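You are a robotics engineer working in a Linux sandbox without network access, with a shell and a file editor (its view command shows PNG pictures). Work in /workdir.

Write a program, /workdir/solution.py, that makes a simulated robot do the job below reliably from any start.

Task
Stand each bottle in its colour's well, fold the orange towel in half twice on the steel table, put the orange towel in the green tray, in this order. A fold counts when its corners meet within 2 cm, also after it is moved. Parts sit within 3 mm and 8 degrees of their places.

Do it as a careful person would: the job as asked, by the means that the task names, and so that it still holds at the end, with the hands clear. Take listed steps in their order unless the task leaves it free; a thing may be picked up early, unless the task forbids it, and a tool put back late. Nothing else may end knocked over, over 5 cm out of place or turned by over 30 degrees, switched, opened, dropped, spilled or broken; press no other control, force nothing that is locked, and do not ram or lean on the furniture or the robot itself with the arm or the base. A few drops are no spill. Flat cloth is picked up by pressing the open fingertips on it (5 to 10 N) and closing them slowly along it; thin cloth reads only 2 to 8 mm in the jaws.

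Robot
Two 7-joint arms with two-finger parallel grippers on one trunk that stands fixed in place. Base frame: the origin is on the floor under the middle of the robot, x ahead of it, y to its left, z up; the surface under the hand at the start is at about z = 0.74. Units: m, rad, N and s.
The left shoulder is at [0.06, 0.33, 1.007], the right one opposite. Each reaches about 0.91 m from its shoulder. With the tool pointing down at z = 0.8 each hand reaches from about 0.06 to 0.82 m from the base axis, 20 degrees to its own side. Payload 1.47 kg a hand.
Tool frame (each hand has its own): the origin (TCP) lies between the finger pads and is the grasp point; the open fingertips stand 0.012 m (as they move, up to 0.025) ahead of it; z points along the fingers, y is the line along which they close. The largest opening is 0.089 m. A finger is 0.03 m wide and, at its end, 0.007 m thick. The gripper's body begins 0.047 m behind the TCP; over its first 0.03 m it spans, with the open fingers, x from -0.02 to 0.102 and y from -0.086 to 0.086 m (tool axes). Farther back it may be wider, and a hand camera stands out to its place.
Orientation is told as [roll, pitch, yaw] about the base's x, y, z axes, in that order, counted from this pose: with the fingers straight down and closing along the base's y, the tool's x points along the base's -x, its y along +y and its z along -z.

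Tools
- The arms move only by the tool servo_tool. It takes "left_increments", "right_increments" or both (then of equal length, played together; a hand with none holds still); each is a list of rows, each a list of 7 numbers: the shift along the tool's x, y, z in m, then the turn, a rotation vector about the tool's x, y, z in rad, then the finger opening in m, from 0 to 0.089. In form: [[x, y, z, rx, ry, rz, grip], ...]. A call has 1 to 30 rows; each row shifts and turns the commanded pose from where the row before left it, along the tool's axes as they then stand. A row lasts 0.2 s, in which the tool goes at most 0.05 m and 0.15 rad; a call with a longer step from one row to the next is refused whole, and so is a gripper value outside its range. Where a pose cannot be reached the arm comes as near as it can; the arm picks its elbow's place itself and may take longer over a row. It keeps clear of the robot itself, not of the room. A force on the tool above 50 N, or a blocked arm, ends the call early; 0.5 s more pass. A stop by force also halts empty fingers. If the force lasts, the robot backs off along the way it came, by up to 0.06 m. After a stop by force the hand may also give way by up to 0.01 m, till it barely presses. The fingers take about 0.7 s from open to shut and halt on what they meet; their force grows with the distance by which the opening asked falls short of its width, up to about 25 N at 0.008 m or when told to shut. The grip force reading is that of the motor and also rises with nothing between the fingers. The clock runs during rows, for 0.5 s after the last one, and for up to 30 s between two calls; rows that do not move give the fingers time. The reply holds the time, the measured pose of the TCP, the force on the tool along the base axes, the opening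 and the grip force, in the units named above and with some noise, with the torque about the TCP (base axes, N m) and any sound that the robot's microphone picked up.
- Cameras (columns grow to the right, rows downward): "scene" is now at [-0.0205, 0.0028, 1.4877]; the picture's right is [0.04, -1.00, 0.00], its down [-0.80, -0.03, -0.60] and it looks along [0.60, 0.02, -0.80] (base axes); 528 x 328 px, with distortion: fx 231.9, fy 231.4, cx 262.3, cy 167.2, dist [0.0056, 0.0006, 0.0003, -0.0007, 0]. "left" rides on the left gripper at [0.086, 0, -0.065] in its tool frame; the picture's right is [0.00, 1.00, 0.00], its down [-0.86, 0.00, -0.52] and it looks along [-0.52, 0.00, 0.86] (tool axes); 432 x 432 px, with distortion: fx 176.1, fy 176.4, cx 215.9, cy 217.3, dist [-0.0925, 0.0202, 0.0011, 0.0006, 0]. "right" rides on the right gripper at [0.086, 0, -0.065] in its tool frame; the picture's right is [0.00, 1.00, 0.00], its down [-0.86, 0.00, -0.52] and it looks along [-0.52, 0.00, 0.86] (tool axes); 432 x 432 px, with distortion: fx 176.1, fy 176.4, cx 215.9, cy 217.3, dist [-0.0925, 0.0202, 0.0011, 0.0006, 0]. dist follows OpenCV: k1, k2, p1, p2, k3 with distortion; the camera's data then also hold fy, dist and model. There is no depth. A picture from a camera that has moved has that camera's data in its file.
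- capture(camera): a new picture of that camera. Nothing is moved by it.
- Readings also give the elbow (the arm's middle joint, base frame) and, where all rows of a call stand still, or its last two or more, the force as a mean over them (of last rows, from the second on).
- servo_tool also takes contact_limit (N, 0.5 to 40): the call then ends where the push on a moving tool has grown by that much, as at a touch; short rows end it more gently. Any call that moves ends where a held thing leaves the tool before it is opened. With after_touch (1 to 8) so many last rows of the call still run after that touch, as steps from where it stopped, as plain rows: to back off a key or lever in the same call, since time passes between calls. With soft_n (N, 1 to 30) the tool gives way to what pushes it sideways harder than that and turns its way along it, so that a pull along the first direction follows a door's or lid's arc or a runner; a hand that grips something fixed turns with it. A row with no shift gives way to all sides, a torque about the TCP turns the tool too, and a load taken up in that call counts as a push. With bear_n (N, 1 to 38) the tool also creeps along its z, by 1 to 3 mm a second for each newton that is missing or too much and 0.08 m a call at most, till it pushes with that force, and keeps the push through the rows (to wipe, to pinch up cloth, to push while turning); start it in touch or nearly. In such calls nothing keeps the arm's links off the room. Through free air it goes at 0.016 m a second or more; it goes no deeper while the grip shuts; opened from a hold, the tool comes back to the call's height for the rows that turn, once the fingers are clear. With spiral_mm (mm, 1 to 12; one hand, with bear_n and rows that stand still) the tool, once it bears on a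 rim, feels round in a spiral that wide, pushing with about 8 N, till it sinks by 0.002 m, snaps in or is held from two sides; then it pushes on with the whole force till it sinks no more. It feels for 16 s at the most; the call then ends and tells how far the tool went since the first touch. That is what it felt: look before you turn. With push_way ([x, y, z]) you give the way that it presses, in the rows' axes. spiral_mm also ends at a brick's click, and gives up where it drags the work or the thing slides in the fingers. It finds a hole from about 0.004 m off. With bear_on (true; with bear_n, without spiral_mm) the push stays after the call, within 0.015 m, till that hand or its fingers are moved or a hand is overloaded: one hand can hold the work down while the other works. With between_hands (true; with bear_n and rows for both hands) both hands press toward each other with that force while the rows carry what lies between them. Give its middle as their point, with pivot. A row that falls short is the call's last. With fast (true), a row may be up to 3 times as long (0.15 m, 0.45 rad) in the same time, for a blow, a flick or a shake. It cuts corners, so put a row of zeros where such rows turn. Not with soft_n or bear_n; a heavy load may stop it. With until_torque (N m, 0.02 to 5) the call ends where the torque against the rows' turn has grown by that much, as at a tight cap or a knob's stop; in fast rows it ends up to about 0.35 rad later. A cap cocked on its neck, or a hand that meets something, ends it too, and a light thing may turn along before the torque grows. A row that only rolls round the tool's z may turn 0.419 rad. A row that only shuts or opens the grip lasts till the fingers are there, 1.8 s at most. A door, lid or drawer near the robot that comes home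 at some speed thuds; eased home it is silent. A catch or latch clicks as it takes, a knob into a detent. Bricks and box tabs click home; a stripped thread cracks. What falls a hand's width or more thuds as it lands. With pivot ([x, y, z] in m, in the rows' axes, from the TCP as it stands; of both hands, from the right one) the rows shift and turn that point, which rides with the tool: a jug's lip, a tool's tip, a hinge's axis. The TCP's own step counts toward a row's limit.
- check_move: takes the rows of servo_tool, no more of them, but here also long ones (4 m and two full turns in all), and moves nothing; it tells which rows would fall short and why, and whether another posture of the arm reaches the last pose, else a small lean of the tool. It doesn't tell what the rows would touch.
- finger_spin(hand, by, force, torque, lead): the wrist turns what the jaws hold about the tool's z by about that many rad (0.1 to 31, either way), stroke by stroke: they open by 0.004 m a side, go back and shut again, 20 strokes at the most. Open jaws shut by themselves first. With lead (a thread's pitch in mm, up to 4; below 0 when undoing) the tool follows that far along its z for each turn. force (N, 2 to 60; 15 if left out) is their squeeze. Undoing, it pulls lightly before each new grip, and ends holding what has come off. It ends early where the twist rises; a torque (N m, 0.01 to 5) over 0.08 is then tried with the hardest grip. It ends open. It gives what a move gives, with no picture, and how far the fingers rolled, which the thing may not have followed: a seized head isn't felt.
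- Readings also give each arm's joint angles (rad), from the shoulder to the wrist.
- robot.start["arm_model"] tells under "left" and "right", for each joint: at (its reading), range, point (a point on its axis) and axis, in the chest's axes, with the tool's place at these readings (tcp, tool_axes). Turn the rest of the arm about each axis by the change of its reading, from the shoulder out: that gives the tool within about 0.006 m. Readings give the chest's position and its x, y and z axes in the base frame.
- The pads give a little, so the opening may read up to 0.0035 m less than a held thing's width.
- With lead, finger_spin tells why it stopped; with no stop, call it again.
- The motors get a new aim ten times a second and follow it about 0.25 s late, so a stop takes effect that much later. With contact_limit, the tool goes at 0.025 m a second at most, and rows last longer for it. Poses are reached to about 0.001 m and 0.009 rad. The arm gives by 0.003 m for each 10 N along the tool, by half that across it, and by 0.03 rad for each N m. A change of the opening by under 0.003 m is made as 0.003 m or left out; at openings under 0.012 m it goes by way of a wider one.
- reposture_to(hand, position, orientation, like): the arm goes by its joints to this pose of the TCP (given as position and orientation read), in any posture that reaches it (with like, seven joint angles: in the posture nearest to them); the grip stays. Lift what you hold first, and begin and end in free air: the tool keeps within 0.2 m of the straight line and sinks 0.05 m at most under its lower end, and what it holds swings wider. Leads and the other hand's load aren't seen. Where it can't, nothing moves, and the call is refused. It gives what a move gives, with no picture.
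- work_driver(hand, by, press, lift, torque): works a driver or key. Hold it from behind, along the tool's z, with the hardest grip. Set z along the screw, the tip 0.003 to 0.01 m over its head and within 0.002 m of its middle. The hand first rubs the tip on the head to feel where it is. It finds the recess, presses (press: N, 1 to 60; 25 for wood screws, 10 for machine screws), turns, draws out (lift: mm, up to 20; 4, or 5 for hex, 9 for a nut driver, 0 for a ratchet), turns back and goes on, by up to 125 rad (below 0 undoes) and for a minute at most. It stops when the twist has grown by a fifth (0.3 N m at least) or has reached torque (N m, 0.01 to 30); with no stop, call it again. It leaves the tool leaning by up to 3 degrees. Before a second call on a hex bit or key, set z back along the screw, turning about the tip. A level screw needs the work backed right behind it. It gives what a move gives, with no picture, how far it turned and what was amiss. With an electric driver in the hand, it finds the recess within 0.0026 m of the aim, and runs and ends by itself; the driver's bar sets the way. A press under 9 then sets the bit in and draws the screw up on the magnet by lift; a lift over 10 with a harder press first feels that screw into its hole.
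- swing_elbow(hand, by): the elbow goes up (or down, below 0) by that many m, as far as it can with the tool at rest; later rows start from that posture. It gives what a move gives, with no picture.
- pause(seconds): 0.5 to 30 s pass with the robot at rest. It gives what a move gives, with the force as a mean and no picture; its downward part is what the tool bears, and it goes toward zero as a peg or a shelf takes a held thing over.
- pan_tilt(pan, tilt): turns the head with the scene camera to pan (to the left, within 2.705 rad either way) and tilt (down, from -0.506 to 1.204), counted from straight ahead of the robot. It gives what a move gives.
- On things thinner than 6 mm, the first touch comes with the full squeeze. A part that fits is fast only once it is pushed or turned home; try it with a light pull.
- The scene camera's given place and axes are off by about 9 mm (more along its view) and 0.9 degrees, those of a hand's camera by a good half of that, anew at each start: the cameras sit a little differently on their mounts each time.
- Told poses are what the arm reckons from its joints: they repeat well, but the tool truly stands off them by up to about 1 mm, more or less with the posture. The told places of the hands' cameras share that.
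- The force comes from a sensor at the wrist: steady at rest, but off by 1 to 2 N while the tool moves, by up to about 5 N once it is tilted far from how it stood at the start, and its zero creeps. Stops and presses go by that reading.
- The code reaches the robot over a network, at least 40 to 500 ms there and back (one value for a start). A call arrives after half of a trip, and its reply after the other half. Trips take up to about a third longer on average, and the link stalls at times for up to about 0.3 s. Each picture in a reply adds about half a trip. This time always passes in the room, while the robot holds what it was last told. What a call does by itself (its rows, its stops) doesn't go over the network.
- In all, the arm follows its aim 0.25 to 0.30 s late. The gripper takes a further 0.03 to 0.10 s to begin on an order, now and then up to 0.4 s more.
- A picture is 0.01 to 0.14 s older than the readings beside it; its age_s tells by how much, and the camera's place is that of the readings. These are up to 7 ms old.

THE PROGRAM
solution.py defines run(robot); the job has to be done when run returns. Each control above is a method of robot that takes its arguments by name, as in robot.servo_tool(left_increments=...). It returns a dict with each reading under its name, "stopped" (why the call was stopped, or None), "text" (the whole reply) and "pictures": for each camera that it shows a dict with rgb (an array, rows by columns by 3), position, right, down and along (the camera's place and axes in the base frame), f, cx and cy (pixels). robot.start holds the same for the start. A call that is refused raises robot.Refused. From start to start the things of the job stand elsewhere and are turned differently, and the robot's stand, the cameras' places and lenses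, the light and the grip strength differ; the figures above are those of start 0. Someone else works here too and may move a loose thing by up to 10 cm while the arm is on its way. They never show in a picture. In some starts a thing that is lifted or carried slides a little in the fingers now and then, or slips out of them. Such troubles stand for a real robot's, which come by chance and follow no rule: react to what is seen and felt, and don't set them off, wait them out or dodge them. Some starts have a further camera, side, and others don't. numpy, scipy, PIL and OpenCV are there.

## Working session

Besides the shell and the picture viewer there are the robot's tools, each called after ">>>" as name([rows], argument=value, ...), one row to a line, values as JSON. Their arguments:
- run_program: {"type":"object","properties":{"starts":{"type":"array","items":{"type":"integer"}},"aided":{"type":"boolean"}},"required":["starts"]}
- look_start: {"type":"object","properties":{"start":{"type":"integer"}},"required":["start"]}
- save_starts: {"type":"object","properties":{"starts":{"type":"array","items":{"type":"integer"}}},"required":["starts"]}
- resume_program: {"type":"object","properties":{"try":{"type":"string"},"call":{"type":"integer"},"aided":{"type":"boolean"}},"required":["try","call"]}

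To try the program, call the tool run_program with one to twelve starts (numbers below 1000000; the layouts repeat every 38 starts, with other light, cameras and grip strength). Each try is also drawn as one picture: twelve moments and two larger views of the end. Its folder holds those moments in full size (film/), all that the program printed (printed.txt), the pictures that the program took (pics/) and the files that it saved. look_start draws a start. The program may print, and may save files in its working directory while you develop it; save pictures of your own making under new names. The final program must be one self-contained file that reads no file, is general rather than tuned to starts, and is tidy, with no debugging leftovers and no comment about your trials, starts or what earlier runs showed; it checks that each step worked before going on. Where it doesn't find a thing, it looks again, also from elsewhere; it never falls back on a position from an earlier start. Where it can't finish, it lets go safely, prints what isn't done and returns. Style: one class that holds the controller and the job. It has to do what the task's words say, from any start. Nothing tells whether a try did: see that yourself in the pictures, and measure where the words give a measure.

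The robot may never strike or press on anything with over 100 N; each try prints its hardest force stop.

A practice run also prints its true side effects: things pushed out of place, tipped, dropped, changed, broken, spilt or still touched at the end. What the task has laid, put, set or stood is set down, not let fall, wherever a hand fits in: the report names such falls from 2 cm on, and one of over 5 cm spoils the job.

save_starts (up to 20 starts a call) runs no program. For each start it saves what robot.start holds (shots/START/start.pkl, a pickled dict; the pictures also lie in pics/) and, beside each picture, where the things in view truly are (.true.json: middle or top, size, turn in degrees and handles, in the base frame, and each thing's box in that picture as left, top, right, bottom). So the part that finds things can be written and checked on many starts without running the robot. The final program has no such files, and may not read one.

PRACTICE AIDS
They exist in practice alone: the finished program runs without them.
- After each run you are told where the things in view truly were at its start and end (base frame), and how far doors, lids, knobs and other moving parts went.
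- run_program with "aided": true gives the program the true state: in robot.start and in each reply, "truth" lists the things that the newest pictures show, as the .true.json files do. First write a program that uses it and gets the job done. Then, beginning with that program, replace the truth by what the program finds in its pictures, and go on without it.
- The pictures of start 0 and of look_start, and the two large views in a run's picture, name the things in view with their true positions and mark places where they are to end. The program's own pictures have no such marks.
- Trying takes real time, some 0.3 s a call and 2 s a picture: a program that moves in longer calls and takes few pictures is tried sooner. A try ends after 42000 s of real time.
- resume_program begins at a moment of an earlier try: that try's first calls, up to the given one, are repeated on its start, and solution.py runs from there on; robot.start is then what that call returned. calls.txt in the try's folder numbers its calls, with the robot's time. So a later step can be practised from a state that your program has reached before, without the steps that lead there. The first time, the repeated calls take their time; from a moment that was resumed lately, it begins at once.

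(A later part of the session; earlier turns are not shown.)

```bash
cd /workdir; ls; wc -l src/*.py; cat src/g_towel.py
```

```text
dev
pics
runs
shots
solution.py
src
src_020
src_022
src_025
start0
  210 src/a_head.py
  197 src/b_cam.py
  122 src/c_bottle.py
   60 src/d_cloth.py
  187 src/e_ctrl.py
  342 src/f_bottles.py
  403 src/g_towel.py
 1521 total
    # ------------------------------------------------------------ the towel

    def find_towel(self, size=None):
        self.towel = self.find_patch("towel", TABLE + 0.003, size)
        return self.towel

    def towel_is(self, size):
        return abs(self.towel.size - size).max() < 0.022 and self.towel.fill > 0.9

    def drag_towel(self, hand, point, shift, axes):
        """Press two fingertips on the towel at `point` and slide it over the table."""
        width = 0.06
        place = at(point, TABLE + tip_reach(width))
        self.park(other(hand))
        self.travel(hand, (place, axes))
        self.move(hand, (place + UP * 0.03, axes), width=width)
        self.move(hand, (place - UP * 0.015, axes), speed=0.003, contact_limit=2.5)
        self.move(hand, (self.pose(hand)[0] + shift, axes), speed=0.007, bear_n=4)
        self.rise(hand)

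    def clear_the_rack(self):
        """If the towel lies on the rack or against it, draw it off by its front edge; if it clings, tug it free."""
        drags = 0
        for _ in range(8):
            self.park("left")
            view = self.look_from("right", self.rack[0] - 0.36, self.rack[1], z=1.05)
            rack, rings = find_rack([view])
            if rings >= 2:
                self.rack = rack
            towel = self.towel = outline(view, "towel", TABLE + 0.003, self.rack) or self.find_towel()
            face, high = self.rack[0] - RACK_FRONT, outline(view, "towel", RACK_TOP, self.rack)
            overlap = np.percentile(high.border[:, 0], 98) - face + 0.005 if high else 0.0
            touching = towel.border[(towel.border[:, 0] > face - 0.005) & (abs(towel.border[:, 1] - self.rack[1]) < 0.19)]
            if overlap > 0:
                aside = 0.0
            elif len(touching) > 2:
                aside = np.clip((np.median(touching, 0) - towel.centre) @ towel.v, -0.14, 0.14)
                drags += 1
            else:
                return
            point = towel.centre - towel.u * (towel.size[0] / 2 - 0.05) + towel.v * aside
            pull = min(max(overlap, 0) + 0.025, point[0] - self.rack[0] + TABLE_FRONT - 0.03)
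            if drags <= 2:
                self.drag_towel("right", point, -towel.u * pull, tool(bearing(towel.u)))
            else:
                self.tug_free(point + towel.u * (face - 0.05 - point[0]))

    def pinches(self, hand):
        return self.state[hand + "_width"] > 0.0012

    def pinch(self, aims, width, force):
        """Press the open fingertips on the cloth and shut them slowly; aims has a point and axes for each hand."""
        def over(point, gap):
            return at(point, TABLE + tip_reach(width) + gap)

        self.follow({hand: [(over(point, gap), axes) for gap in (0.05, 0.02, 0.012, 0.005)]
                     for hand, (point, axes) in aims.items()}, width, speed=0.04)
        self.fingers(aims, width, rest=4, bear_n=force)
        widths = [*np.linspace(width, 0.013, int(np.ceil((width - 0.013) / 0.007)) + 1)[1:], 0.0]
        self.play({hand: [still(each)[0] for each in widths] for hand in aims}, bear_n=force)
        return all(map(self.pinches, aims))

    def edge_pinch(self, hand, inner, outward, axes, width, force=8.0):
        """Pinch a stack by its edge: one fingertip holds it at `inner`, the other sweeps the table toward it."""
        def pose(opening, step, lift=0.0, reach=None):
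            roll = np.arcsin(min(0.3, step / (opening + 0.007)))
            return inner_tip_at(inner + UP * (step + lift), axes, outward, roll, opening, reach)

        def loads():
            return self.force(hand), np.array(self.state[hand + "_moment"])

        step = 0.0055
        self.move(hand, *[pose(width, step, lift) for lift in (0.06, 0.02, 0.01, 0.003)], width=width, speed=0.04, rest=2)
        idle = loads()
        self.fingers([hand], width, rest=4, bear_n=force, bear_on=True)
        # Roll the hand until the fingertip on the table bears a little more than the one on the stack.
        for _ in range(4):
            push, moment = (now - before for now, before in zip(loads(), idle))
            moment = moment - np.cross(self.pose(hand)[1][:, 2] * 0.02, push)
            excess = 0.25 - moment @ np.cross(UP, outward) / (width / 2 + 0.0035) / max(push[2], 1)
            if abs(excess) < 0.25:
                break
            change = -0.0015 * np.clip(excess, -1, 1)
            rows = [row(pose(width, step), pose(width, step + change, -change / 2), width)] + still(width, 3)
            self.play({hand: rows}, bear_n=force, bear_on=True)
            step += change
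        openings = np.linspace(width, 0.014, int((width - 0.014) / 0.0035) + 1)
        poses = [pose(each, step, reach=(tip_reach(each) + tip_reach(width)) / 2) for each in openings]
        self.play({hand: [*map(row, poses, poses[1:], openings[1:])] + still(0.0, 3)}, bear_n=force)

    def release_end(self, hand, point, outward, axes, roll=0.45, height=0.0214, width=0.028, back=0.035):
        """Let a pinched end go from a hand that leans `outward`, so that it springs flat, and draw the fingers off."""
        rolled = tilted(axes, -outward, roll)
        self.move(hand, tips_at(point + UP * height, rolled), speed=0.02)
        self.fingers([hand], width)
        place = self.pose(hand)[0] - rolled[:, 2] * back
        self.move(hand, (place, rolled), (at(place, CARRY + 0.045), axes), speed=0.025)

    def pat_flat(self, hand, point, axes):
        """Touch the cloth lightly with shut fingers, so that corners which stand up lie down."""
        above = tips_at(point + UP * 0.045, axes)
        self.move(hand, above, width=0.0, rest=2)
        self.move(hand, tips_at(point, axes), speed=0.004, contact_limit=3)
        self.move(hand, above, speed=0.02)
        self.rise(hand)

    def lifts_whole(self, hand, inner, outward, axes, beyond):
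        """Raise a pinched end a little and see that no layer has stayed on the table, `beyond` the inner finger."""
        if self.move(hand, tips_at(inner - outward * 0.04 + UP * 0.08, axes), speed=0.02):
            return False
        view = self.look(hand)
        spots = inner + grid(beyond - np.array([0.012, 0.02, 0.028]), np.linspace(-0.03, 0.05, 9)).reshape(-1, 2) @ (
            np.array([outward, axes[:, 0]]))
        left = sample(mask(view, "towel"), project(view, spots)).mean()
        return left < 0.1 and self.pinches(hand)

    def settle_over(self, aims, measure, width):
        """Bring the hands over their aims and measure these again from there, since the towel may have been moved.

        Returns the measured aims, or None if the towel is no longer where it was.
        """
        for hand, aim in aims.items():
            self.travel(hand, aim)
        self.follow({hand: [(at(point, CARRY + 0.01), axes)] for hand, (point, axes) in aims.items()}, width, rest=1)
        measured = {hand: measure(hand, self.look(hand)) for hand in aims}
        if any(point is None or np.linalg.norm(point - aims[hand][0]) > 0.02 for hand, point in measured.items()):
            return None
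        return {hand: (measured[hand], aims[hand][1]) for hand in aims}

    def flipping_hand(self, centre, u, spare):
        """The hand that can turn over a strip lying round `centre`, or None."""
        v, axes, line = np.cross(UP, u), tool(bearing(u)), centre + u * 0.012
        poses = (tips_at(line - v * 0.195, axes), tips_at(line - v * 0.195 + UP * 0.08, axes),
                 tips_at(line + v * 0.17 + UP * 0.02, tilted(axes, -v, 0.45)))
        return next((hand for hand in HANDS if self.reaches(hand, *poses, spare=spare)), None)

    def strip_place(self):
        """Where the crease of the first fold is to lie: near the table's front, as far right as the tray allows."""
        x = self.rack[0] - TABLE_FRONT + 0.05
        rim = self.tray.border[self.tray.border[:, 0] < x + 0.19]
        least = max(rim[:, 1].max(initial=-1) + TOWEL[1] / 2 + 0.045, -0.12)
        places = [np.array([x, y, TABLE]) for y in least + np.arange(0, 0.2, 0.01)]
        return next((place for place in places if self.flipping_hand(place + AHEAD * 0.07, AHEAD, 0.02)), places[0])

    def shift(self, hands, *shifts, **options):
        """Move these hands through places that are these shifts away from where they are."""
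        poses = {hand: self.pose(hand) for hand in hands}
        return self.follow({hand: [(place + each, axes) for each in shifts] for hand, (place, axes) in poses.items()},
                           **options)

    def force(self, hand):
        return np.array(self.state[hand + "_ft_force"], float)

    def unpinch(self, aims):
        """Bring the cloth down to the aims, let it go and raise the hands."""
        self.follow({hand: [(at(point, TABLE + 0.034), axes)] for hand, (point, axes) in aims.items()}, speed=0.015)
        self.fingers(aims, 0.047)
        self.shift(aims, UP * 0.14)

    def tug_free(self, point):
        """Pinch the towel at `point`, close before where it is caught, and draw it up and away until it gives."""
        hand, axes = "left" if point[1] > 0 else "right", tool(0)
        self.park(other(hand))
        self.travel(hand, (point, axes))
        self.move(hand, (at(point, CARRY + 0.01), axes), width=0.047, rest=3)
        idle, pull, hardest = self.force(hand), 0.0, 0.0
        self.pinch({hand: (point, axes)}, 0.047, 8)
        # Shutting the fingers anew brings their full squeeze, and a twist winds the cloth round one of them.
        self.play({hand: still(0.004) + still(0.0, 3)})
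        self.move(hand, (at(point, TABLE + 0.036), tool(-self.twist if hand == "left" else self.twist)))
        for _ in range(25):
            stopped = self.shift([hand], unit(0.6 * UP - AHEAD) * (0.004 if pull < 30 else 0.002), rest=2)
            pull = np.linalg.norm(self.force(hand) - idle)
            hardest = max(hardest, pull)
            if stopped or pull > 45 or pull < hardest - 10:
                break
        self.unpinch({hand: (point - AHEAD * 0.02 * (pull < 3), axes)})

    def hang_and_lay(self, length, span, place):
        """Both hands lift the towel until this length of it hangs, and lay it toward the robot, ending at `place`."""
        hang = TABLE + 0.007 + length
        run = hang - place[2] + 0.02

        def lead(*stations, **options):
            self.follow({hand: [(at(place + AHEAD * ahead + LEFT * side * span / 2, z), tool(-side * np.pi / 2))
                                for ahead, z in stations] for hand, side in zip(HANDS, (1, -1))}, **options)

        self.shift(HANDS, UP * (hang + 0.02 - self.pose("left")[0][2]), speed=0.025)
        lead((run + 0.015, hang + 0.02), speed=0.025, rest=2)
        lead((run + 0.015, hang + 0.003), (run - 0.04, hang - 0.02), (0, place[2]), speed=0.02)

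    def spread_towel(self):
        """Both hands lift the rumpled towel by its front corners and lay it out flat."""
        towel, flap, inset = self.towel, self.flap, 0.035
        corners = [at(towel.border[np.argmax(towel.border @ (way - towel.u))], TABLE) for way in (towel.v, -towel.v)]
        v = unit(corners[0] - corners[1])
        aims = {hand: (corner + np.cross(v, UP) * flap - way * inset, tool(bearing(-way)))
                for hand, corner, way in zip(HANDS, corners, (v, -v))}
        self.park("right")
        for hand, aim in aims.items():
            self.travel(hand, aim)
        if not self.pinch(aims, 0.047, 7):
            return self.unpinch(aims)
        self.hang_and_lay(TOWEL[0] - flap, TOWEL[1] - 2 * inset - 0.005, self.strip_place() + AHEAD * (flap + 0.013) + UP * self.low)
        self.let_spread()

    def first_fold(self):
        """Both hands lift the towel by its middle line, so that it hangs doubled, and lay it down toward the robot."""
        towel, width, half = self.towel, 0.047, TOWEL[0] / 2
        u, outward = towel.u, {"left": towel.v, "right": -towel.v}

        def measure(hand, view):
            side = towel.centre + outward[hand] * towel.size[1] / 2
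            edge = towel_edge(view, side, outward[hand], 0.002)
            ends = [towel_edge(view, side - outward[hand] * 0.03 + s * u * half, s * u, 0.002) for s in (-1, 1)]
            if edge is None or any(end is None for end in ends):
                return None
            return edge - outward[hand] * 0.02 + u * (((ends[0] + ends[1]) / 2 - edge) @ u)

        self.park("right")
        aims = {hand: (towel.centre + way * (towel.size[1] / 2 - 0.02), tool(bearing(-way))) for hand, way in outward.items()}
        aims = self.settle_over(aims, measure, width)
        if aims is None:
            return
        if not self.pinch(aims, width, 7):
            return self.unpinch(aims)
        self.hang_and_lay(half, np.linalg.norm(self.pose("left")[0] - self.pose("right")[0]), self.strip_place() + UP * 0.034)
        self.fingers(HANDS, 0.025)
        self.shift(HANDS, UP * 0.01 - AHEAD * 0.015, UP * 0.13 - AHEAD * 0.015, speed=0.04)

    def second_fold(self):
        """One hand pinches the right end of the strip and turns it over onto the left end."""
        strip, width, inset, depth = self.towel, 0.05, 0.061, 0.0425
        u, v, axes = strip.u, strip.v, tool(bearing(strip.u))
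        line = strip.centre + u * (strip.size[0] / 2 - inset)
        start, end = line - v * strip.size[1] / 2, line + v * strip.size[1] / 2
        hand = self.flipping_hand(strip.centre, u, 0.012) or self.flipping_hand(strip.centre, u, 0.0) or "left"
        self.park(other(hand))

        def measure(_, view):
            edge = towel_end(view, start, u, -v, inset)
            return None if edge is None else edge + v * (depth - width / 2)

        aims = self.settle_over({hand: (start + v * (depth - width / 2), axes)}, measure, width)
        if aims is None:
            return
        inner = aims[hand][0] + v * width / 2
        if not (self.pinch(aims, width, 10) and self.lifts_whole(hand, inner, -v, axes, depth)):
            return self.release_end(hand, inner, -v, axes)
        top = at((start + end) / 2, TABLE + 0.147)
        self.move(hand, tips_at(top - v * 0.03, axes), tips_at(top + v * 0.03, axes), speed=0.02)
        # Lifting one end draws the other one in a little.
        end = end - v * 0.021
        seen = towel_end(self.look(hand), end, u, v, inset)
        self.release_end(hand, (end if seen is None else seen) - v * 0.049 + u * 0.003, v, axes)

    def fold_the_towel(self):
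        self.tray = self.find_patch("tray", TRAY_RIM, TRAY)
        for _ in range(9):
            self.find_towel()
            if self.towel_is(TOWEL / 2):
                return
            if self.towel_is(TOWEL):
                self.first_fold()
            elif self.towel_is(TOWEL / [2, 1]):
                self.second_fold()
            elif self.towel.size.prod() > 0.6 * TOWEL.prod():
                self.spread_towel()
            else:
                break
        raise RuntimeError("the towel does not lie neatly folded")

    # ------------------------------------------------------------ into the tray

    def draw_within_reach(self):
        """Slide the folded towel by its spine until the right hand reaches its open end; returns whether it had to."""
        packet, axes = self.towel, tool(bearing(self.towel.u))
        inner = packet.centre + packet.u * 0.01 + packet.v * (packet.size[1] / 2 - 0.052) + UP * 0.006

        def reached(shift, spare):
            return self.reaches("right", inner_tip_at(inner - packet.v * shift, axes, packet.v, 0.3, 0.012),
                                (at(inner - packet.v * shift, CARRY + 0.01), axes), spare=spare)

        if reached(0.0, 0.005):
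            return False
        shift = next((shift for shift in np.arange(0.04, 0.2, 0.02) if reached(shift, 0.03)), 0.2)
        spine = packet.centre - packet.v * (packet.size[1] / 2 - 0.03)
        turned = tool(bearing(packet.v))
        hand = "right" if self.reaches("right", (at(spine, CARRY), turned), (spine + UP * 0.02, turned)) else "left"
        self.drag_towel(hand, spine, -packet.v * shift, turned)
        return True

    def lift_packet(self, choosy):
        """Pinch the open end of the folded towel and lift it until it hangs free; returns whether it does.

        If choosy, only a pinch as thick as an even pleat of all four layers will do.
        """
        packet, inset, depth, width = self.towel, 0.067, 0.052, 0.061
        u, v, axes = packet.u, packet.v, tool(bearing(packet.u))
        end = packet.centre + u * (packet.size[0] / 2 - inset) + v * packet.size[1] / 2

        def measure(_, view):
            edge = towel_end(view, end, u, v, inset)
            return None if edge is None else edge - v * 0.02

        self.park("left")
        aims = self.settle_over({"right": (end - v * 0.02, axes)}, measure, width)
        if aims is None:
            return False
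        inner = aims["right"][0] + v * (0.02 - depth)
        thinnest, thickest = (0.006, 0.012) if choosy else (0.003, 0.02)
        self.edge_pinch("right", inner, v, axes, width)
        if not (thinnest < self.state["right_width"] < thickest and self.lifts_whole("right", inner, v, axes, depth)):
            self.release_end("right", inner, v, axes)
            return False
        self.move("right", tips_at(at(inner - v * 0.113, TABLE + HANG + 0.07), axes), speed=0.025)
        return self.pinches("right")

    def over_tray(self, ahead, up):
        """The pose that holds the towel `ahead` of the tray's middle and `up` over its floor, the fingers trailing."""
        u, v = self.tray.u, self.tray.v
        return tips_at(at(self.tray.centre + u * ahead, TRAY_FLOOR + up), tilted(tool(bearing(v)), u, 0.45))

    def follow_tray(self, view):
        """Take the tray's place from this view if it has been moved; returns whether it has."""
        tray = outline(view, "tray", TRAY_RIM, self.rack)
        if not tray or abs(tray.size - TRAY).max() > 0.03 or np.linalg.norm(tray.centre - self.tray.centre) < 0.012:
            return False
        self.tray = tray
        return True

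    def lay_packet(self):
        """Carry the hanging towel over the tray and draw it down along the floor, the same side up as before."""
        place, axes = self.over_tray(-0.1, HANG + 0.08)
        self.move("right", (place, tool(bearing(self.tray.v))), speed=0.03, spin=0.12)
        for _ in range(3):
            self.move("right", self.over_tray(0.0, HANG + 0.08), speed=0.03, spin=0.12, rest=2)
            if not self.follow_tray(self.look("right")):
                break
        self.move("right", self.over_tray(0.105, HANG + 0.05), speed=0.02, rest=2)
        path = (0.105, HANG + 0.005), (0.055, HANG - 0.02), (-0.043, 0.045)
        self.move("right", *[self.over_tray(*station) for station in path], speed=0.02)
        u, v, axes = self.tray.u, self.tray.v, tool(bearing(self.tray.v))
        middle = at(self.tray.centre, TRAY_FLOOR)
        self.release_end("right", middle - u * 0.063, -u, axes, roll=0.7, height=0.028, width=0.03, back=0.045)
        self.pat_flat("right", middle - u * 0.095 + v * 0.035, axes)

    def towel_in_tray(self):
        """See that the towel lies within the tray's rim, and slide it in if a part of it hangs over."""
        for _ in range(3):
            view = self.look_from("right", self.tray.centre[0] - 0.14, self.tray.centre[1], z=1.03)
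            self.follow_tray(view)
            tray, towel = self.tray, outline(view, "towel", TRAY_FLOOR + 0.006, self.rack)
            if towel is None or np.linalg.norm(towel.centre - tray.centre) > 0.1:
                return False
            offsets = (towel.border - tray.centre) @ np.array([tray.u, tray.v]).T
            if (np.percentile(abs(offsets), 98, axis=0) < TRAY / 2).all():
                if abs(np.sort(towel.size) - TOWEL / 2).max() > 0.022:
                    raise RuntimeError("the towel has not stayed folded in the tray")
                return True
            shift = tray.centre - towel.centre
            self.drag_towel("right", towel.centre + unit(shift) * 0.03, shift, tool(bearing(tray.u)))
        return False

    def put_towel_in_tray(self):
        for attempt in range(7):
            if not self.draw_within_reach() and self.lift_packet(choosy=attempt < 2):
                self.lay_packet()
                if self.towel_in_tray():
                    return
            self.find_towel()
            if not self.towel_is(TOWEL / 2):
                break
        raise RuntimeError("the towel could not be laid in the tray folded")

    # ------------------------------------------------------------ the job

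    def let_go(self):
        """Lower whatever a hand still holds until it rests, and open the fingers."""
        for hand in HANDS:
            if self.width[hand] == 0 and self.pinches(hand):
                place, axes = self.pose(hand)
                self.move(hand, (at(place, TABLE + 0.04), axes), speed=0.005, contact_limit=3)
                self.fingers([hand], self.state[hand + "_width"] + 0.015)
                self.rise(hand, speed=0.02)

    def work(self):
        try:
            self.find_the_rack()
            self.clear_the_rack()
            self.calibrate_cameras()
            for step in (self.rack_the_bottles, self.fold_the_towel, self.put_towel_in_tray):
                step()
                self.undone.pop(0)
        except (RuntimeError, self.robot.Refused) as trouble:
            print(f"Stopped, since {trouble}. Not done: {'; '.join(self.undone)}.")
            self.let_go()
        for hand in HANDS:
            self.park(hand)


def run(robot):
    Job(robot).work()
```

```bash
cd /workdir; diff -r src_025 src | head -50; cat dev/exp28.py; cat dev/mk.sh; cat dev/lg.sh
```

```text
diff -r src_025/a_head.py src/a_head.py
28c28
< # The rack: the height of its top, the pitch of the wells, the width of the ring round each.
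---
> # The rack: the height of its top, how far its front is from the wells, their pitch, the width of the ring round each.
29a30
> RACK_FRONT = 0.037
diff -r src_025/b_cam.py src/b_cam.py
82a83,84
>             # Dark things beside the towel glow in its colour, so only what is bright counts as towel.
>             dim, bright = (0.5, 0.9) if name == "towel" else (0.12, 0.25)
84c86
<                      * ramp(saturation, 0.6 * least, 1.4 * least) * ramp(value, 0.12, 0.25))
---
>                      * ramp(saturation, 0.6 * least, 1.4 * least) * ramp(value, dim, bright))
diff -r src_025/e_ctrl.py src/e_ctrl.py
1a2
> 
diff -r src_025/g_towel.py src/g_towel.py
21,23c21,24
<     def uncover_wells(self):
<         """If the towel lies on the rack, press on it near its front edge and draw it off."""
<         for _ in range(4):
---
>     def clear_the_rack(self):
>         """If the towel lies on the rack or against it, draw it off by its front edge; if it clings, tug it free."""
>         drags = 0
>         for _ in range(8):
29,32c30,39
<             self.towel = outline(view, "towel", TABLE + 0.003, self.rack) or self.find_towel()
<             high = outline(view, "towel", RACK_TOP, self.rack)
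<             overlap = np.percentile(high.border[:, 0], 98) - self.rack[0] + 0.042 if high else 0.0
<             if overlap <= 0:
---
>             towel = self.towel = outline(view, "towel", TABLE + 0.003, self.rack) or self.find_towel()
>             face, high = self.rack[0] - RACK_FRONT, outline(view, "towel", RACK_TOP, self.rack)
>             overlap = np.percentile(high.border[:, 0], 98) - face + 0.005 if high else 0.0
>             touching = towel.border[(towel.border[:, 0] > face - 0.005) & (abs(towel.border[:, 1] - self.rack[1]) < 0.19)]
>             if overlap > 0:
>                 aside = 0.0
>             elif len(touching) > 2:
>                 aside = np.clip((np.median(touching, 0) - towel.centre) @ towel.v, -0.14, 0.14)
>                 drags += 1
>             else:
34,37c41,46
<             towel = self.towel
<             point = towel.centre - towel.u * (towel.size[0] / 2 - 0.05)
<             pull = min(overlap + 0.025, point[0] - self.rack[0] + TABLE_FRONT - 0.03)
<             self.drag_towel("right", point, -towel.u * pull, tool(bearing(towel.u)))
---
RNG=np.random.default_rng()
class Exp(Job):
    twist=float(RNG.choice([.6,1.1]))
    def rack_the_bottles(self): print('RES twist',self.twist)
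    def calibrate_cameras(self): pass
    def put_towel_in_tray(self): pass
    def G(self,hands): return [(self.state[h+'_width'],self.state[h+'_gripper_force']) for h in hands]
    def C(self): return ((np.array([t for t in self.robot.shots[-1][3] if 'towel' in t['name']][0]['own_corners'])-at(self.rack,TABLE))*1000).round().astype(int).tolist()
    def find_towel(self):
        r=Job.find_towel(self); print('RES towel pic',len(self.robot.shots)-1,self.towel.size,round(self.towel.fill,3),self.C()); return r
    def drag_towel(self,hand,point,*a): print('RES drag',point-self.rack[:3],self.C()); Job.drag_towel(self,hand,point,*a)
    def tug_free(self,p): print('RES tug',p-self.rack[:3],'pic',len(self.robot.shots)-1,self.C()); Job.tug_free(self,p)
    F=[]
    def shift(self,hands,*a,**k):
        r=Job.shift(self,hands,*a,**k)
        if k.get('rest')==2: self.F.append(int(np.linalg.norm(self.force(hands[0]))) if not r else r[25:60])
        return r
    def unpinch(self,hands):
        print('RES unpinch',self.F,self.G(hands)); self.F=[]; Job.unpinch(self,hands)
    def let_spread(self):
        if self.kind=='C':
            for hand in HANDS:
                p,a=self.pose(hand); self.release_end(hand,at(p,TABLE),-AHEAD,a,width=.03,back=.045)
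        else:
            self.fingers(HANDS,.025 if self.kind=='B' else .047)
            self.shift(HANDS, UP * 0.01 - AHEAD * 0.015, UP * 0.13 - AHEAD * 0.015, speed=0.04)
    def fold_the_towel(self):
        self.find_towel()
        for self.kind in RNG.permutation(list('BCD')):
            if self.towel.size.prod()<.6*TOWEL.prod(): break
            self.flap,self.low={'B':(.028,.034),'C':(.035,.046),'D':(.028,.052)}[self.kind]
            print('RES spread',self.kind); self.spread_towel(); self.find_towel()
        if self.towel_is(TOWEL): self.first_fold(); self.find_towel()
def run(robot):
    spy=Spy(robot); job=spy.job=Exp(spy)
    try: job.work()
    except Exception: print('EXC',traceback.format_exc())
    print('wall',round(time.time()-T0)); pickle.dump(spy.shots,open('shots.pkl','wb'))
cd /workdir; cat src/[a-g]_*.py dev/wrap.py > solution.py; python3 -c "import solution"; rm -f log.txt; python3 -m pyflakes solution.py 2>/dev/null | head; date
# usage: lg.sh RUN_START pattern [n]  : short log lines
awk "/$2/{f=1} f" /workdir/runs/0${1%_*}_start${1#*_}/log.txt | sed -e 's/ M\[[^]]*\]//; s/ q\[[^]]*\]//; s/np.float64//g; s/array//g; s/<[a-z_]* / /; s/stopped in//; s/, /,/g' | cut -c1-${4:-170} | head -${3:-30}
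```

```bash
cd /workdir; cat src/a_head.py src/b_cam.py
```

```text
"""Stand seven bottles in their wells, fold the towel twice and lay it in the tray."""
from itertools import product
from types import SimpleNamespace

import cv2
import numpy as np
from scipy.ndimage import gaussian_filter1d, map_coordinates, maximum_filter
from scipy.optimize import least_squares
from scipy.spatial import KDTree
from scipy.spatial.transform import Rotation

UP = np.array([0.0, 0.0, 1.0])
AHEAD = np.array([1.0, 0.0, 0.0])
LEFT = np.array([0.0, 1.0, 0.0])
TABLE = 0.74

# The bottles, in the order of their wells from left to right.
NAMES = ("red", "yellow", "blue", "green", "white", "purple", "pink")
RADIUS = np.array([0.032, 0.027, 0.040, 0.022, 0.035, 0.025, 0.030]) / 2
HEIGHT = np.array([0.089, 0.079, 0.069, 0.094, 0.074, 0.084, 0.064])
WHITE = NAMES.index("white")
LABEL = 0.027                   # the height at which a label begins
CAP = 0.9 * RADIUS - 0.0008     # the radius of each cap
# Hue in degrees, the spread of that hue, and the least saturation.
HUES = {"red": (0, 9, 0.30), "yellow": (49, 13, 0.30), "blue": (220, 20, 0.25), "green": (124, 22, 0.22),
        "purple": (272, 22, 0.22), "pink": (-20, 11, 0.22), "towel": (21, 11, 0.40), "tray": (93, 24, 0.08)}

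# The rack: the height of its top, how far its front is from the wells, their pitch, the width of the ring round each.
RACK_TOP = TABLE + 0.0303
RACK_FRONT = 0.037
PITCH = 0.055
RING = 0.0071
WELL_DEPTH = 0.026
# How far the table reaches from the middle well toward the robot, and to each side.
TABLE_FRONT, TABLE_SIDE = 0.39, 0.62

TOWEL = np.array([0.28, 0.42])
HANG = 0.153                    # how far the twice folded towel hangs below the fingertips
TRAY = np.array([0.28, 0.22])
TRAY_FLOOR, TRAY_RIM = TABLE + 0.004, TABLE + 0.03

# How a hand can hold a standing bottle: its lean, and how far the TCP is below the bottle's top.
GRIPS = ((0.0, 0.015), (0.25, 0.015), (0.45, 0.015), (0.6, 0.015), (0.25, 0.006), (0.45, 0.006), (0.6, 0.006))
OPEN = 0.089
LOOK_DOWN = 0.54                # the lean at which a hand's camera looks straight down
CARRY = TABLE + 0.115           # a carried bottle's foot, or a fingertip, clears every bottle at this height

CAMERA = np.array([0.086, 0.0, -0.065])
DOWNWARD = np.diag([-1.0, 1.0, -1.0])
HANDS = ("left", "right")
PARK = {"left": np.array([0.32, 0.58, 1.03]), "right": np.array([0.32, -0.58, 1.03])}
ACROSS = 0.28                   # how far a hand may go past the robot's middle, toward the parked hand
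SHOULDER = {"left": np.array([0.06, 0.33, 1.007]), "right": np.array([0.06, -0.33, 1.007])}


# ---------------------------------------------------------------- geometry

def unit(v):
    return v / np.linalg.norm(v)


def at(p, z):
    return np.array([p[0], p[1], z])


def level(angle):
    return np.array([np.cos(angle), np.sin(angle), 0.0])


def bearing(v):
    return np.arctan2(v[1], v[0])


def wrap(angle, period=2 * np.pi):
    return (angle + period / 2) % period - period / 2


def turn(vector):
    return cv2.Rodrigues(np.asarray(vector, float))[0]


def turn_vector(matrix):
    return Rotation.from_matrix(matrix).as_rotvec()


def tool(head, lean=0.0):
    """Tool axes with the camera toward `head` and the fingers leaning that way by `lean`."""
    c, s = np.cos(lean), np.sin(lean)
    return turn(UP * head) @ np.array([[c, 0, s], [0, -1, 0], [s, 0, -c]])


def tilted(axes, way, angle):
    """The same axes, tilted so that the fingers point toward the level direction `way`."""
    return turn(np.cross(way, UP) * angle) @ axes


def tip_reach(width):
    """How far the fingertips stand ahead of the TCP."""
    return np.interp(width, [0, 0.02, 0.04, 0.06, 0.089], [0.025, 0.0245, 0.023, 0.020, 0.012])


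def grid(*axes):
    return np.stack(np.meshgrid(*axes, indexing="ij"), -1)


def ramp(value, low, high):
    return np.clip((value - low) / (high - low), 0, 1)


def circle(count):
    angles = np.linspace(0, 2 * np.pi, count, endpoint=False)
    return np.c_[np.cos(angles), np.sin(angles), 0 * angles]


def other(hand):
    return HANDS[hand == "left"]


def tips_at(point, axes):
    """The pose of a shut hand whose fingertips are at `point`."""
    return point - axes[:, 2] * 0.024, axes


def inner_tip_at(point, axes, outward, roll, width, reach=None):
    """The pose, rolled about the level axes' x, that has the pad edge of the finger opposite `outward` at `point`."""
    rolled = tilted(axes, -outward, roll)
    across = outward * np.cos(roll) - UP * np.sin(roll)
    return point + across * width / 2 - rolled[:, 2] * (tip_reach(width) if reach is None else reach), rolled


def moved_along(pose, before, after):
    """A hand's pose at a bottle, shifted and turned about the vertical as the bottle is: from one (foot, axis) to another."""
    swing = turn(UP * (bearing(after[1]) - bearing(before[1])))
    return after[0] + swing @ (pose[0] - before[0]), swing @ pose[1]


def row(start, goal, width):
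    """The servo_tool row that leads from one pose to another."""
    return [*map(float, (goal[0] - start[0]) @ start[1]), *map(float, turn_vector(start[1].T @ goal[1])), float(width)]


def still(width, count=1):
    return [[0.0] * 6 + [float(width)]] * count


def swing_between(hand, start, goal):
    """Split a change of pose into a swing about the vertical that keeps the wrist in range, and the rest."""
    sides = [bearing(place - SHOULDER[hand]) for place, _ in (start, goal)]
    heads = [bearing(axes[:, 1]) + np.pi / 2 for _, axes in (start, goal)]
    swing = wrap(heads[1] - sides[1]) - wrap(heads[0] - sides[0]) + wrap(sides[1] - sides[0])
    return swing, turn_vector(start[1].T @ turn(-UP * swing) @ goal[1])


# ---------------------------------------------------------------- the arm and the room it needs

def forward(arm, joints):
    """The tool's place and axes, and each joint's point and axis, in the chest's frame."""
    rotation, shift, points, axes = np.eye(3), np.zeros(3), [], []
    for point, axis, angle in zip(np.array(arm["point"]), np.array(arm["axis"]), joints - arm["at"]):
        points.append(rotation @ point + shift)
        axes.append(rotation @ axis)
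        step = turn(unit(axis) * angle)
        shift, rotation = shift + rotation @ (point - step @ point), rotation @ step
    return rotation @ arm["tcp"] + shift, rotation @ np.array(arm["tool_axes"]).T, np.array(points), np.array(axes)


def inverse(arm, hand, place, axes):
    """Joint angles, elbow up, for a pose in the chest's frame; None if it is out of reach."""
    mirror = 1 if hand == "right" else -1
    side = bearing(place - arm["point"][0])
    joints = np.array([mirror * side, 0.2, 0, 1.9, 0, 1.0, -mirror * wrap(bearing(axes[:, 1]) + np.pi / 2 - side)])
    low, high = np.array(arm["range"]).T
    for _ in range(40):
        tcp, rotation, points, hinges = forward(arm, joints)
        error = np.r_[place - tcp, 0.3 * cv2.Rodrigues(axes @ rotation.T)[0].ravel(), -0.03 * joints[2]]
        if abs(error).max() < 2e-4:
            break
        jacobian = np.vstack([np.cross(hinges, tcp - points).T, 0.3 * hinges.T, 0.03 * np.eye(7)[2]])
        change = np.linalg.solve(jacobian.T @ jacobian + 1e-4 * np.eye(7), jacobian.T @ error)
        joints = np.clip(joints + change * min(1, 0.4 / (abs(change).max() + 1e-9)), low + 0.1, high - 0.1)
    return joints if np.linalg.norm(error[:6]) < 0.002 else None


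def hand_boxes(width):
    """Boxes round the fingers, the palm, the camera and the wrist, in tool axes: (box, low or high, xyz)."""
    tip, boxes = tip_reach(width), []
    for front, back, thick, wide in ((0, 0.02, 0.010, 0.016), (0.02, 0.036, 0.013, 0.016),
                                     (0.036, 0.047, 0.023, 0.018), (0.047, 0.08, 0.038, 0.02)):
        boxes += [[[-wide, y, tip - back], [wide, y + thick, tip - front]] for y in (width / 2, -width / 2 - thick)]
    return np.array(boxes + [[[-0.04, -0.065, -0.16], [0.04, 0.065, -0.05]],
                             [[0.0, -0.04, -0.11], [0.104, 0.04, -0.047]],
                             [[-0.05, -0.05, -0.28], [0.05, 0.05, -0.16]]])


def box_corners(boxes):
    return np.array([grid(*box.T).reshape(-1, 3) for box in boxes]).reshape(-1, 3)


def box_distance(points, low, high):
    """The distance of points from a box; below zero inside it."""
    beyond = np.maximum(low - points, points - high)
    return np.linalg.norm(np.maximum(beyond, 0), axis=-1) + np.minimum(beyond.max(-1), 0)


def bottle_surface(k, foot, axis):
    side = unit(np.cross(axis, AHEAD if axis[2] > 0.7 else UP))
    ring = circle(10)[:, :2] @ np.array([side, np.cross(axis, side)]) * RADIUS[k]
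    body = [foot + axis * t + ring for t in np.linspace(0, HEIGHT[k] - 0.016, 7)]
    return np.vstack(body + [foot + axis * HEIGHT[k] + share * ring for share in (0.3, 0.82)])


# ---------------------------------------------------------------- pictures

def new_view(picture, hand, pose, width):
    return SimpleNamespace(
        hand=hand, pose=pose, width=width, rgb=picture["rgb"].astype(np.float32), masks={}, hsv=None,
        told_at=np.array(picture["position"], float),
        told_axes=np.array([picture["right"], picture["down"], picture["along"]], float).T,
        lens=np.array([[picture["f"], 0, picture["cx"]], [0, picture.get("fy", picture["f"]), picture["cy"]], [0, 0, 1]]),
        dist=np.array(picture.get("dist", np.zeros(5)), float))


def mounted(view, error):
    """Correct the camera's told place and axes by its mounting error: a shift and a turn in its own axes."""
    view.at = view.told_at + view.told_axes @ error[:3]
    view.axes = view.told_axes @ turn(error[3:])
    return view


def project(view, points):
    local = (points - view.at) @ view.axes
    depth = np.maximum(local[..., 2], 1e-3)
    x, y = local[..., 0] / depth, local[..., 1] / depth
    k1, k2, p1, p2 = view.dist[:4]
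    r = np.minimum(x * x + y * y, 9.0)
    gain = 1 + k1 * r + k2 * r * r
    u = x * gain + 2 * p1 * x * y + p2 * (r + 2 * x * x)
    v = y * gain + 2 * p2 * x * y + p1 * (r + 2 * y * y)
    return np.clip(np.stack([u, v], -1) * view.lens.diagonal()[:2] + view.lens[:2, 2], -2e3, 2e3)


def on_plane(view, pixels, z):
    """Where the rays through these pixels meet the level plane at height z."""
    flat = cv2.undistortPointsIter(np.asarray(pixels, float).reshape(-1, 1, 2), view.lens, view.dist,
                                   None, None, (cv2.TERM_CRITERIA_COUNT, 12, 0)).reshape(-1, 2)
    rays = np.c_[flat, np.ones(len(flat))] @ view.axes.T
    return view.at + rays * (z - view.at[2]) / np.minimum(rays[:, 2:], -1e-3)


def sample(image, pixels, outside=0.0):
    return map_coordinates(image, [pixels[..., 1], pixels[..., 0]], order=1, cval=outside)


def balance(view):
    """Take out the colour cast and the exposure, with the steel table as grey; mark what the hand hides."""
    rows, columns = view.rgb.shape[:2]
    place, axes = view.pose
    view.clear = np.ones((rows, columns), np.float32)
    palm = np.array([[0.02, -0.1, -0.07], [0.042, 0.1, -0.05]])
    for box in [*hand_boxes(view.width)[:8], palm]:
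        points = grid(*np.linspace(*box, 5).T).reshape(-1, 3)
        hull = cv2.convexHull(project(view, place + points @ axes.T).astype(np.int32))
        cv2.fillConvexPoly(view.clear, hull, 0)
    view.clear = cv2.erode(view.clear, np.ones((5, 5)))
    pixels = grid(np.arange(0, columns, 4), np.arange(0, rows, 4)).reshape(-1, 2)
    spots, colours = on_plane(view, pixels, TABLE), view.rgb[pixels[:, 1], pixels[:, 0]] + 1
    grey = ((view.clear[pixels[:, 1], pixels[:, 0]] > 0) & (colours.max(1) < 1.5 * colours.min(1))
            & (colours.max(1) < 235) & (colours.min(1) > 35))
    steel = grey & (abs(spots[:, 0] - 0.62) < 0.25) & (abs(spots[:, 1]) < 0.6)
    colours = colours[steel] if steel.sum() > 100 else colours[grey] if grey.sum() > 100 else np.full((1, 3), 128.0)
    gain = np.median(colours / colours.mean(1, keepdims=True), 0) * np.median(colours.mean(1))
    # An overexposed channel is brighter than it reads, so it is not toned down.
    view.rgb = (view.rgb / (gain + (gain.min() - gain) * ramp(view.rgb, 235, 252))).astype(np.float32)
    view.hsv = cv2.cvtColor(cv2.GaussianBlur(view.rgb, (0, 0), 0.6) + 0.03, cv2.COLOR_RGB2HSV)
    view.value = view.rgb.max(2)
    return view


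def mask(view, name):
    """How well each pixel shows this colour, from 0 to 1."""
    if name not in view.masks:
        hue, saturation, value = np.moveaxis(view.hsv, 2, 0)
        if name == "white":
            match = ramp(value, 0.75, 1.25) * ramp(saturation, 0.35, 0.2)
        elif name == "paper":
            match = ramp(value, 1.15, 1.45) * ramp(saturation, 0.35, 0.2)
        elif name == "tinted":
            match = ramp(saturation, 0.2, 0.4)
        elif name == "dark":
            match = ramp(value, 0.9, 0.45) * ramp(saturation, 0.45, 0.3)
        else:
            centre, spread, least = HUES[name]
            # Dark things beside the towel glow in its colour, so only what is bright counts as towel.
            dim, bright = (0.5, 0.9) if name == "towel" else (0.12, 0.25)
            match = (ramp(abs(wrap(hue - centre, 360)), 1.4 * spread, 0.7 * spread)
                     * ramp(saturation, 0.6 * least, 1.4 * least) * ramp(value, dim, bright))
        view.masks[name] = (match * view.clear).astype(np.float32)
    return view.masks[name]


def steps(profiles, offsets):
    """The offset and the strength of the steepest fall along each profile."""
    slope = -gaussian_filter1d(profiles, 2, axis=-1, order=1, mode="nearest")
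    whole = np.isfinite(slope).all(-1)
    slope = np.nan_to_num(slope)
    best = slope[..., 1:-1].argmax(-1)[..., None] + 1
    a, b, c = (np.take_along_axis(slope, best + i, -1)[..., 0] for i in (-1, 0, 1))
    part = np.clip(0.5 * (a - c) / np.minimum(a - 2 * b + c, -1e-9), -1, 1)
    return offsets[best[..., 0]] + part * (offsets[1] - offsets[0]), b * whole * (b >= a) * (b >= c)


def robust_solve(matrix, values, scale, weights=1.0):
    """Linear least squares that gives little weight to outliers; returns the solution and the residuals."""
    residual = np.zeros(len(values))
    for width in scale * np.array([8, 8, 4, 2, 1, 1, 1]):
        w = weights / np.sqrt(1 + (residual / width) ** 2)
        solution = np.linalg.lstsq(matrix * w[:, None], values * w, rcond=None)[0]
        residual = values - matrix @ solution
    return solution, residual


# ---------------------------------------------------------------- the rack

def wells_of(rack):
    """The middles of the seven wells; the rack is (x, y, z, yaw) of its middle well."""
    return rack[:3] + np.outer(3 - np.arange(7), level(rack[3] + np.pi / 2)) * PITCH


def find_rack(views):
    """Match the row of coloured rings on the rack's top; returns the rack and how many rings support it."""
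    step = 0.002
    plane = grid(np.arange(0.5, 1.0, step), np.arange(-0.5, 0.45, step), [RACK_TOP])[:, :, 0]
    distance = np.hypot(*np.moveaxis(grid(*[np.arange(-18, 19) * step] * 2), -1, 0))
    pixels = [project(view, plane) for view in views]
    answers = {}
    for k in set(range(7)) - {WHITE}:
        ring = abs(distance - RADIUS[k] - 0.004) < 0.003
        hole, beyond = distance < RADIUS[k] - 0.002, abs(distance - RADIUS[k] - 0.0125) < 0.002
        kernel = ring / ring.sum() - hole / hole.sum() - beyond / beyond.sum()
        seen = [cv2.filter2D(sample(mask(view, NAMES[k]), uv), -1, kernel) for view, uv in zip(views, pixels)]
        answers[k] = maximum_filter(np.clip(np.max(seen, 0), 0, 0.5), 4)
    best = (-1.0,)
    for yaw in np.radians([0, -3, 3, -6, 6]):
        shifts = np.round(wells_of(np.array([0, 0, 0, yaw]))[:, :2] / step).astype(int)
        rings = np.array([np.roll(answer, -shifts[k], (0, 1)) for k, answer in answers.items()])
        total = cv2.GaussianBlur(rings.sum(0), (0, 0), 1.0) * (1 - abs(yaw))
        i, j = np.unravel_index(total.argmax(), total.shape)
        if total[i, j] > best[0]:
            best = (total[i, j], np.r_[plane[i, j], yaw], int((rings[:, i, j] > 0.12).sum()))
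    return best[1:]


def fit_ring(view, centre, k, spans=(0.005, 0.003, 0.002), least=34):
    """Fit the outer edge of ring k near `centre`; returns its middle, or None if too little of it shows."""
    outward, radius = circle(48), RADIUS[k] + RING
    for span in spans:
        offsets = np.arange(-span, span + 1e-9, 0.00025)
        pixels = project(view, centre + outward[:, None] * (radius + offsets)[:, None])
        found, strength = steps(sample(view.value, pixels, np.nan), offsets)
        good = (strength > 0.012) & (sample(view.clear, pixels).min(1) > 0.5)
        if good.sum() < least:
            return None
        solution, residual = robust_solve(np.c_[outward[good, :2], np.ones(good.sum())], found[good], 0.0003)
        centre, radius = centre + at(solution, 0), radius + solution[2]
    fits = (abs(residual) < 0.0006).sum() >= least and abs(radius - RADIUS[k] - RING) < 0.002
    return centre if fits else None


def ring_marks(view, wells):
    """The pixels of the rings' middles in this view, as (k, pixel)."""
    shifts = grid(*[np.arange(-0.02, 0.0201, 0.002)] * 2, [0.0]).reshape(-1, 1, 3)
    total = 0
    for k, well in enumerate(wells):
        for radius, sign in ((RADIUS[k] + 0.004, 1), (RADIUS[k] - 0.004, -1)):
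            pixels = project(view, well + shifts + circle(12) * radius)
            total = total + sign * sample(mask(view, NAMES[k]), pixels).mean(1)
    shift = shifts[np.argmax(total), 0]
    centres = [fit_ring(view, well + shift, k) for k, well in enumerate(wells)]
    return [(k, project(view, centre)) for k, centre in enumerate(centres) if centre is not None]


def calibrate(views, rack, mounts):
    """Solve for the rack and both cameras' mounting errors from the rings in all views."""
    hands = list(mounts)
    state = np.r_[rack, np.ravel([mounts[hand] for hand in hands])]
    leeway = np.r_[0.0002, np.tile([0.005] * 3 + [0.009] * 3, len(hands))]

    def apply(state):
        for view in views:
            mounted(view, state[4:].reshape(-1, 6)[hands.index(view.hand)])
        return wells_of(state[:4])

    def misfit(state):
        wells = apply(state)
        errors = [project(view, wells[k]) - pixel for view, k, pixel in marks]
        return np.r_[np.ravel(errors), 0.2 * np.r_[state[2] - RACK_TOP, state[4:]] / leeway]

    for _ in range(3):
        wells = apply(state)
        marks = [(view, k, pixel) for view in views for k, pixel in ring_marks(view, wells)]
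        fit = least_squares(misfit, state, loss="soft_l1", f_scale=0.3, x_scale=0.001)
        state = fit.x
    apply(state)
    close = np.hypot(*fit.fun[:2 * len(marks)].reshape(-1, 2).T) < 0.7
    support = {hand: sum(ok and mark[0].hand == hand for ok, mark in zip(close, marks)) for hand in hands}
    return state[:4], dict(zip(hands, state[4:].reshape(-1, 6))), support
```

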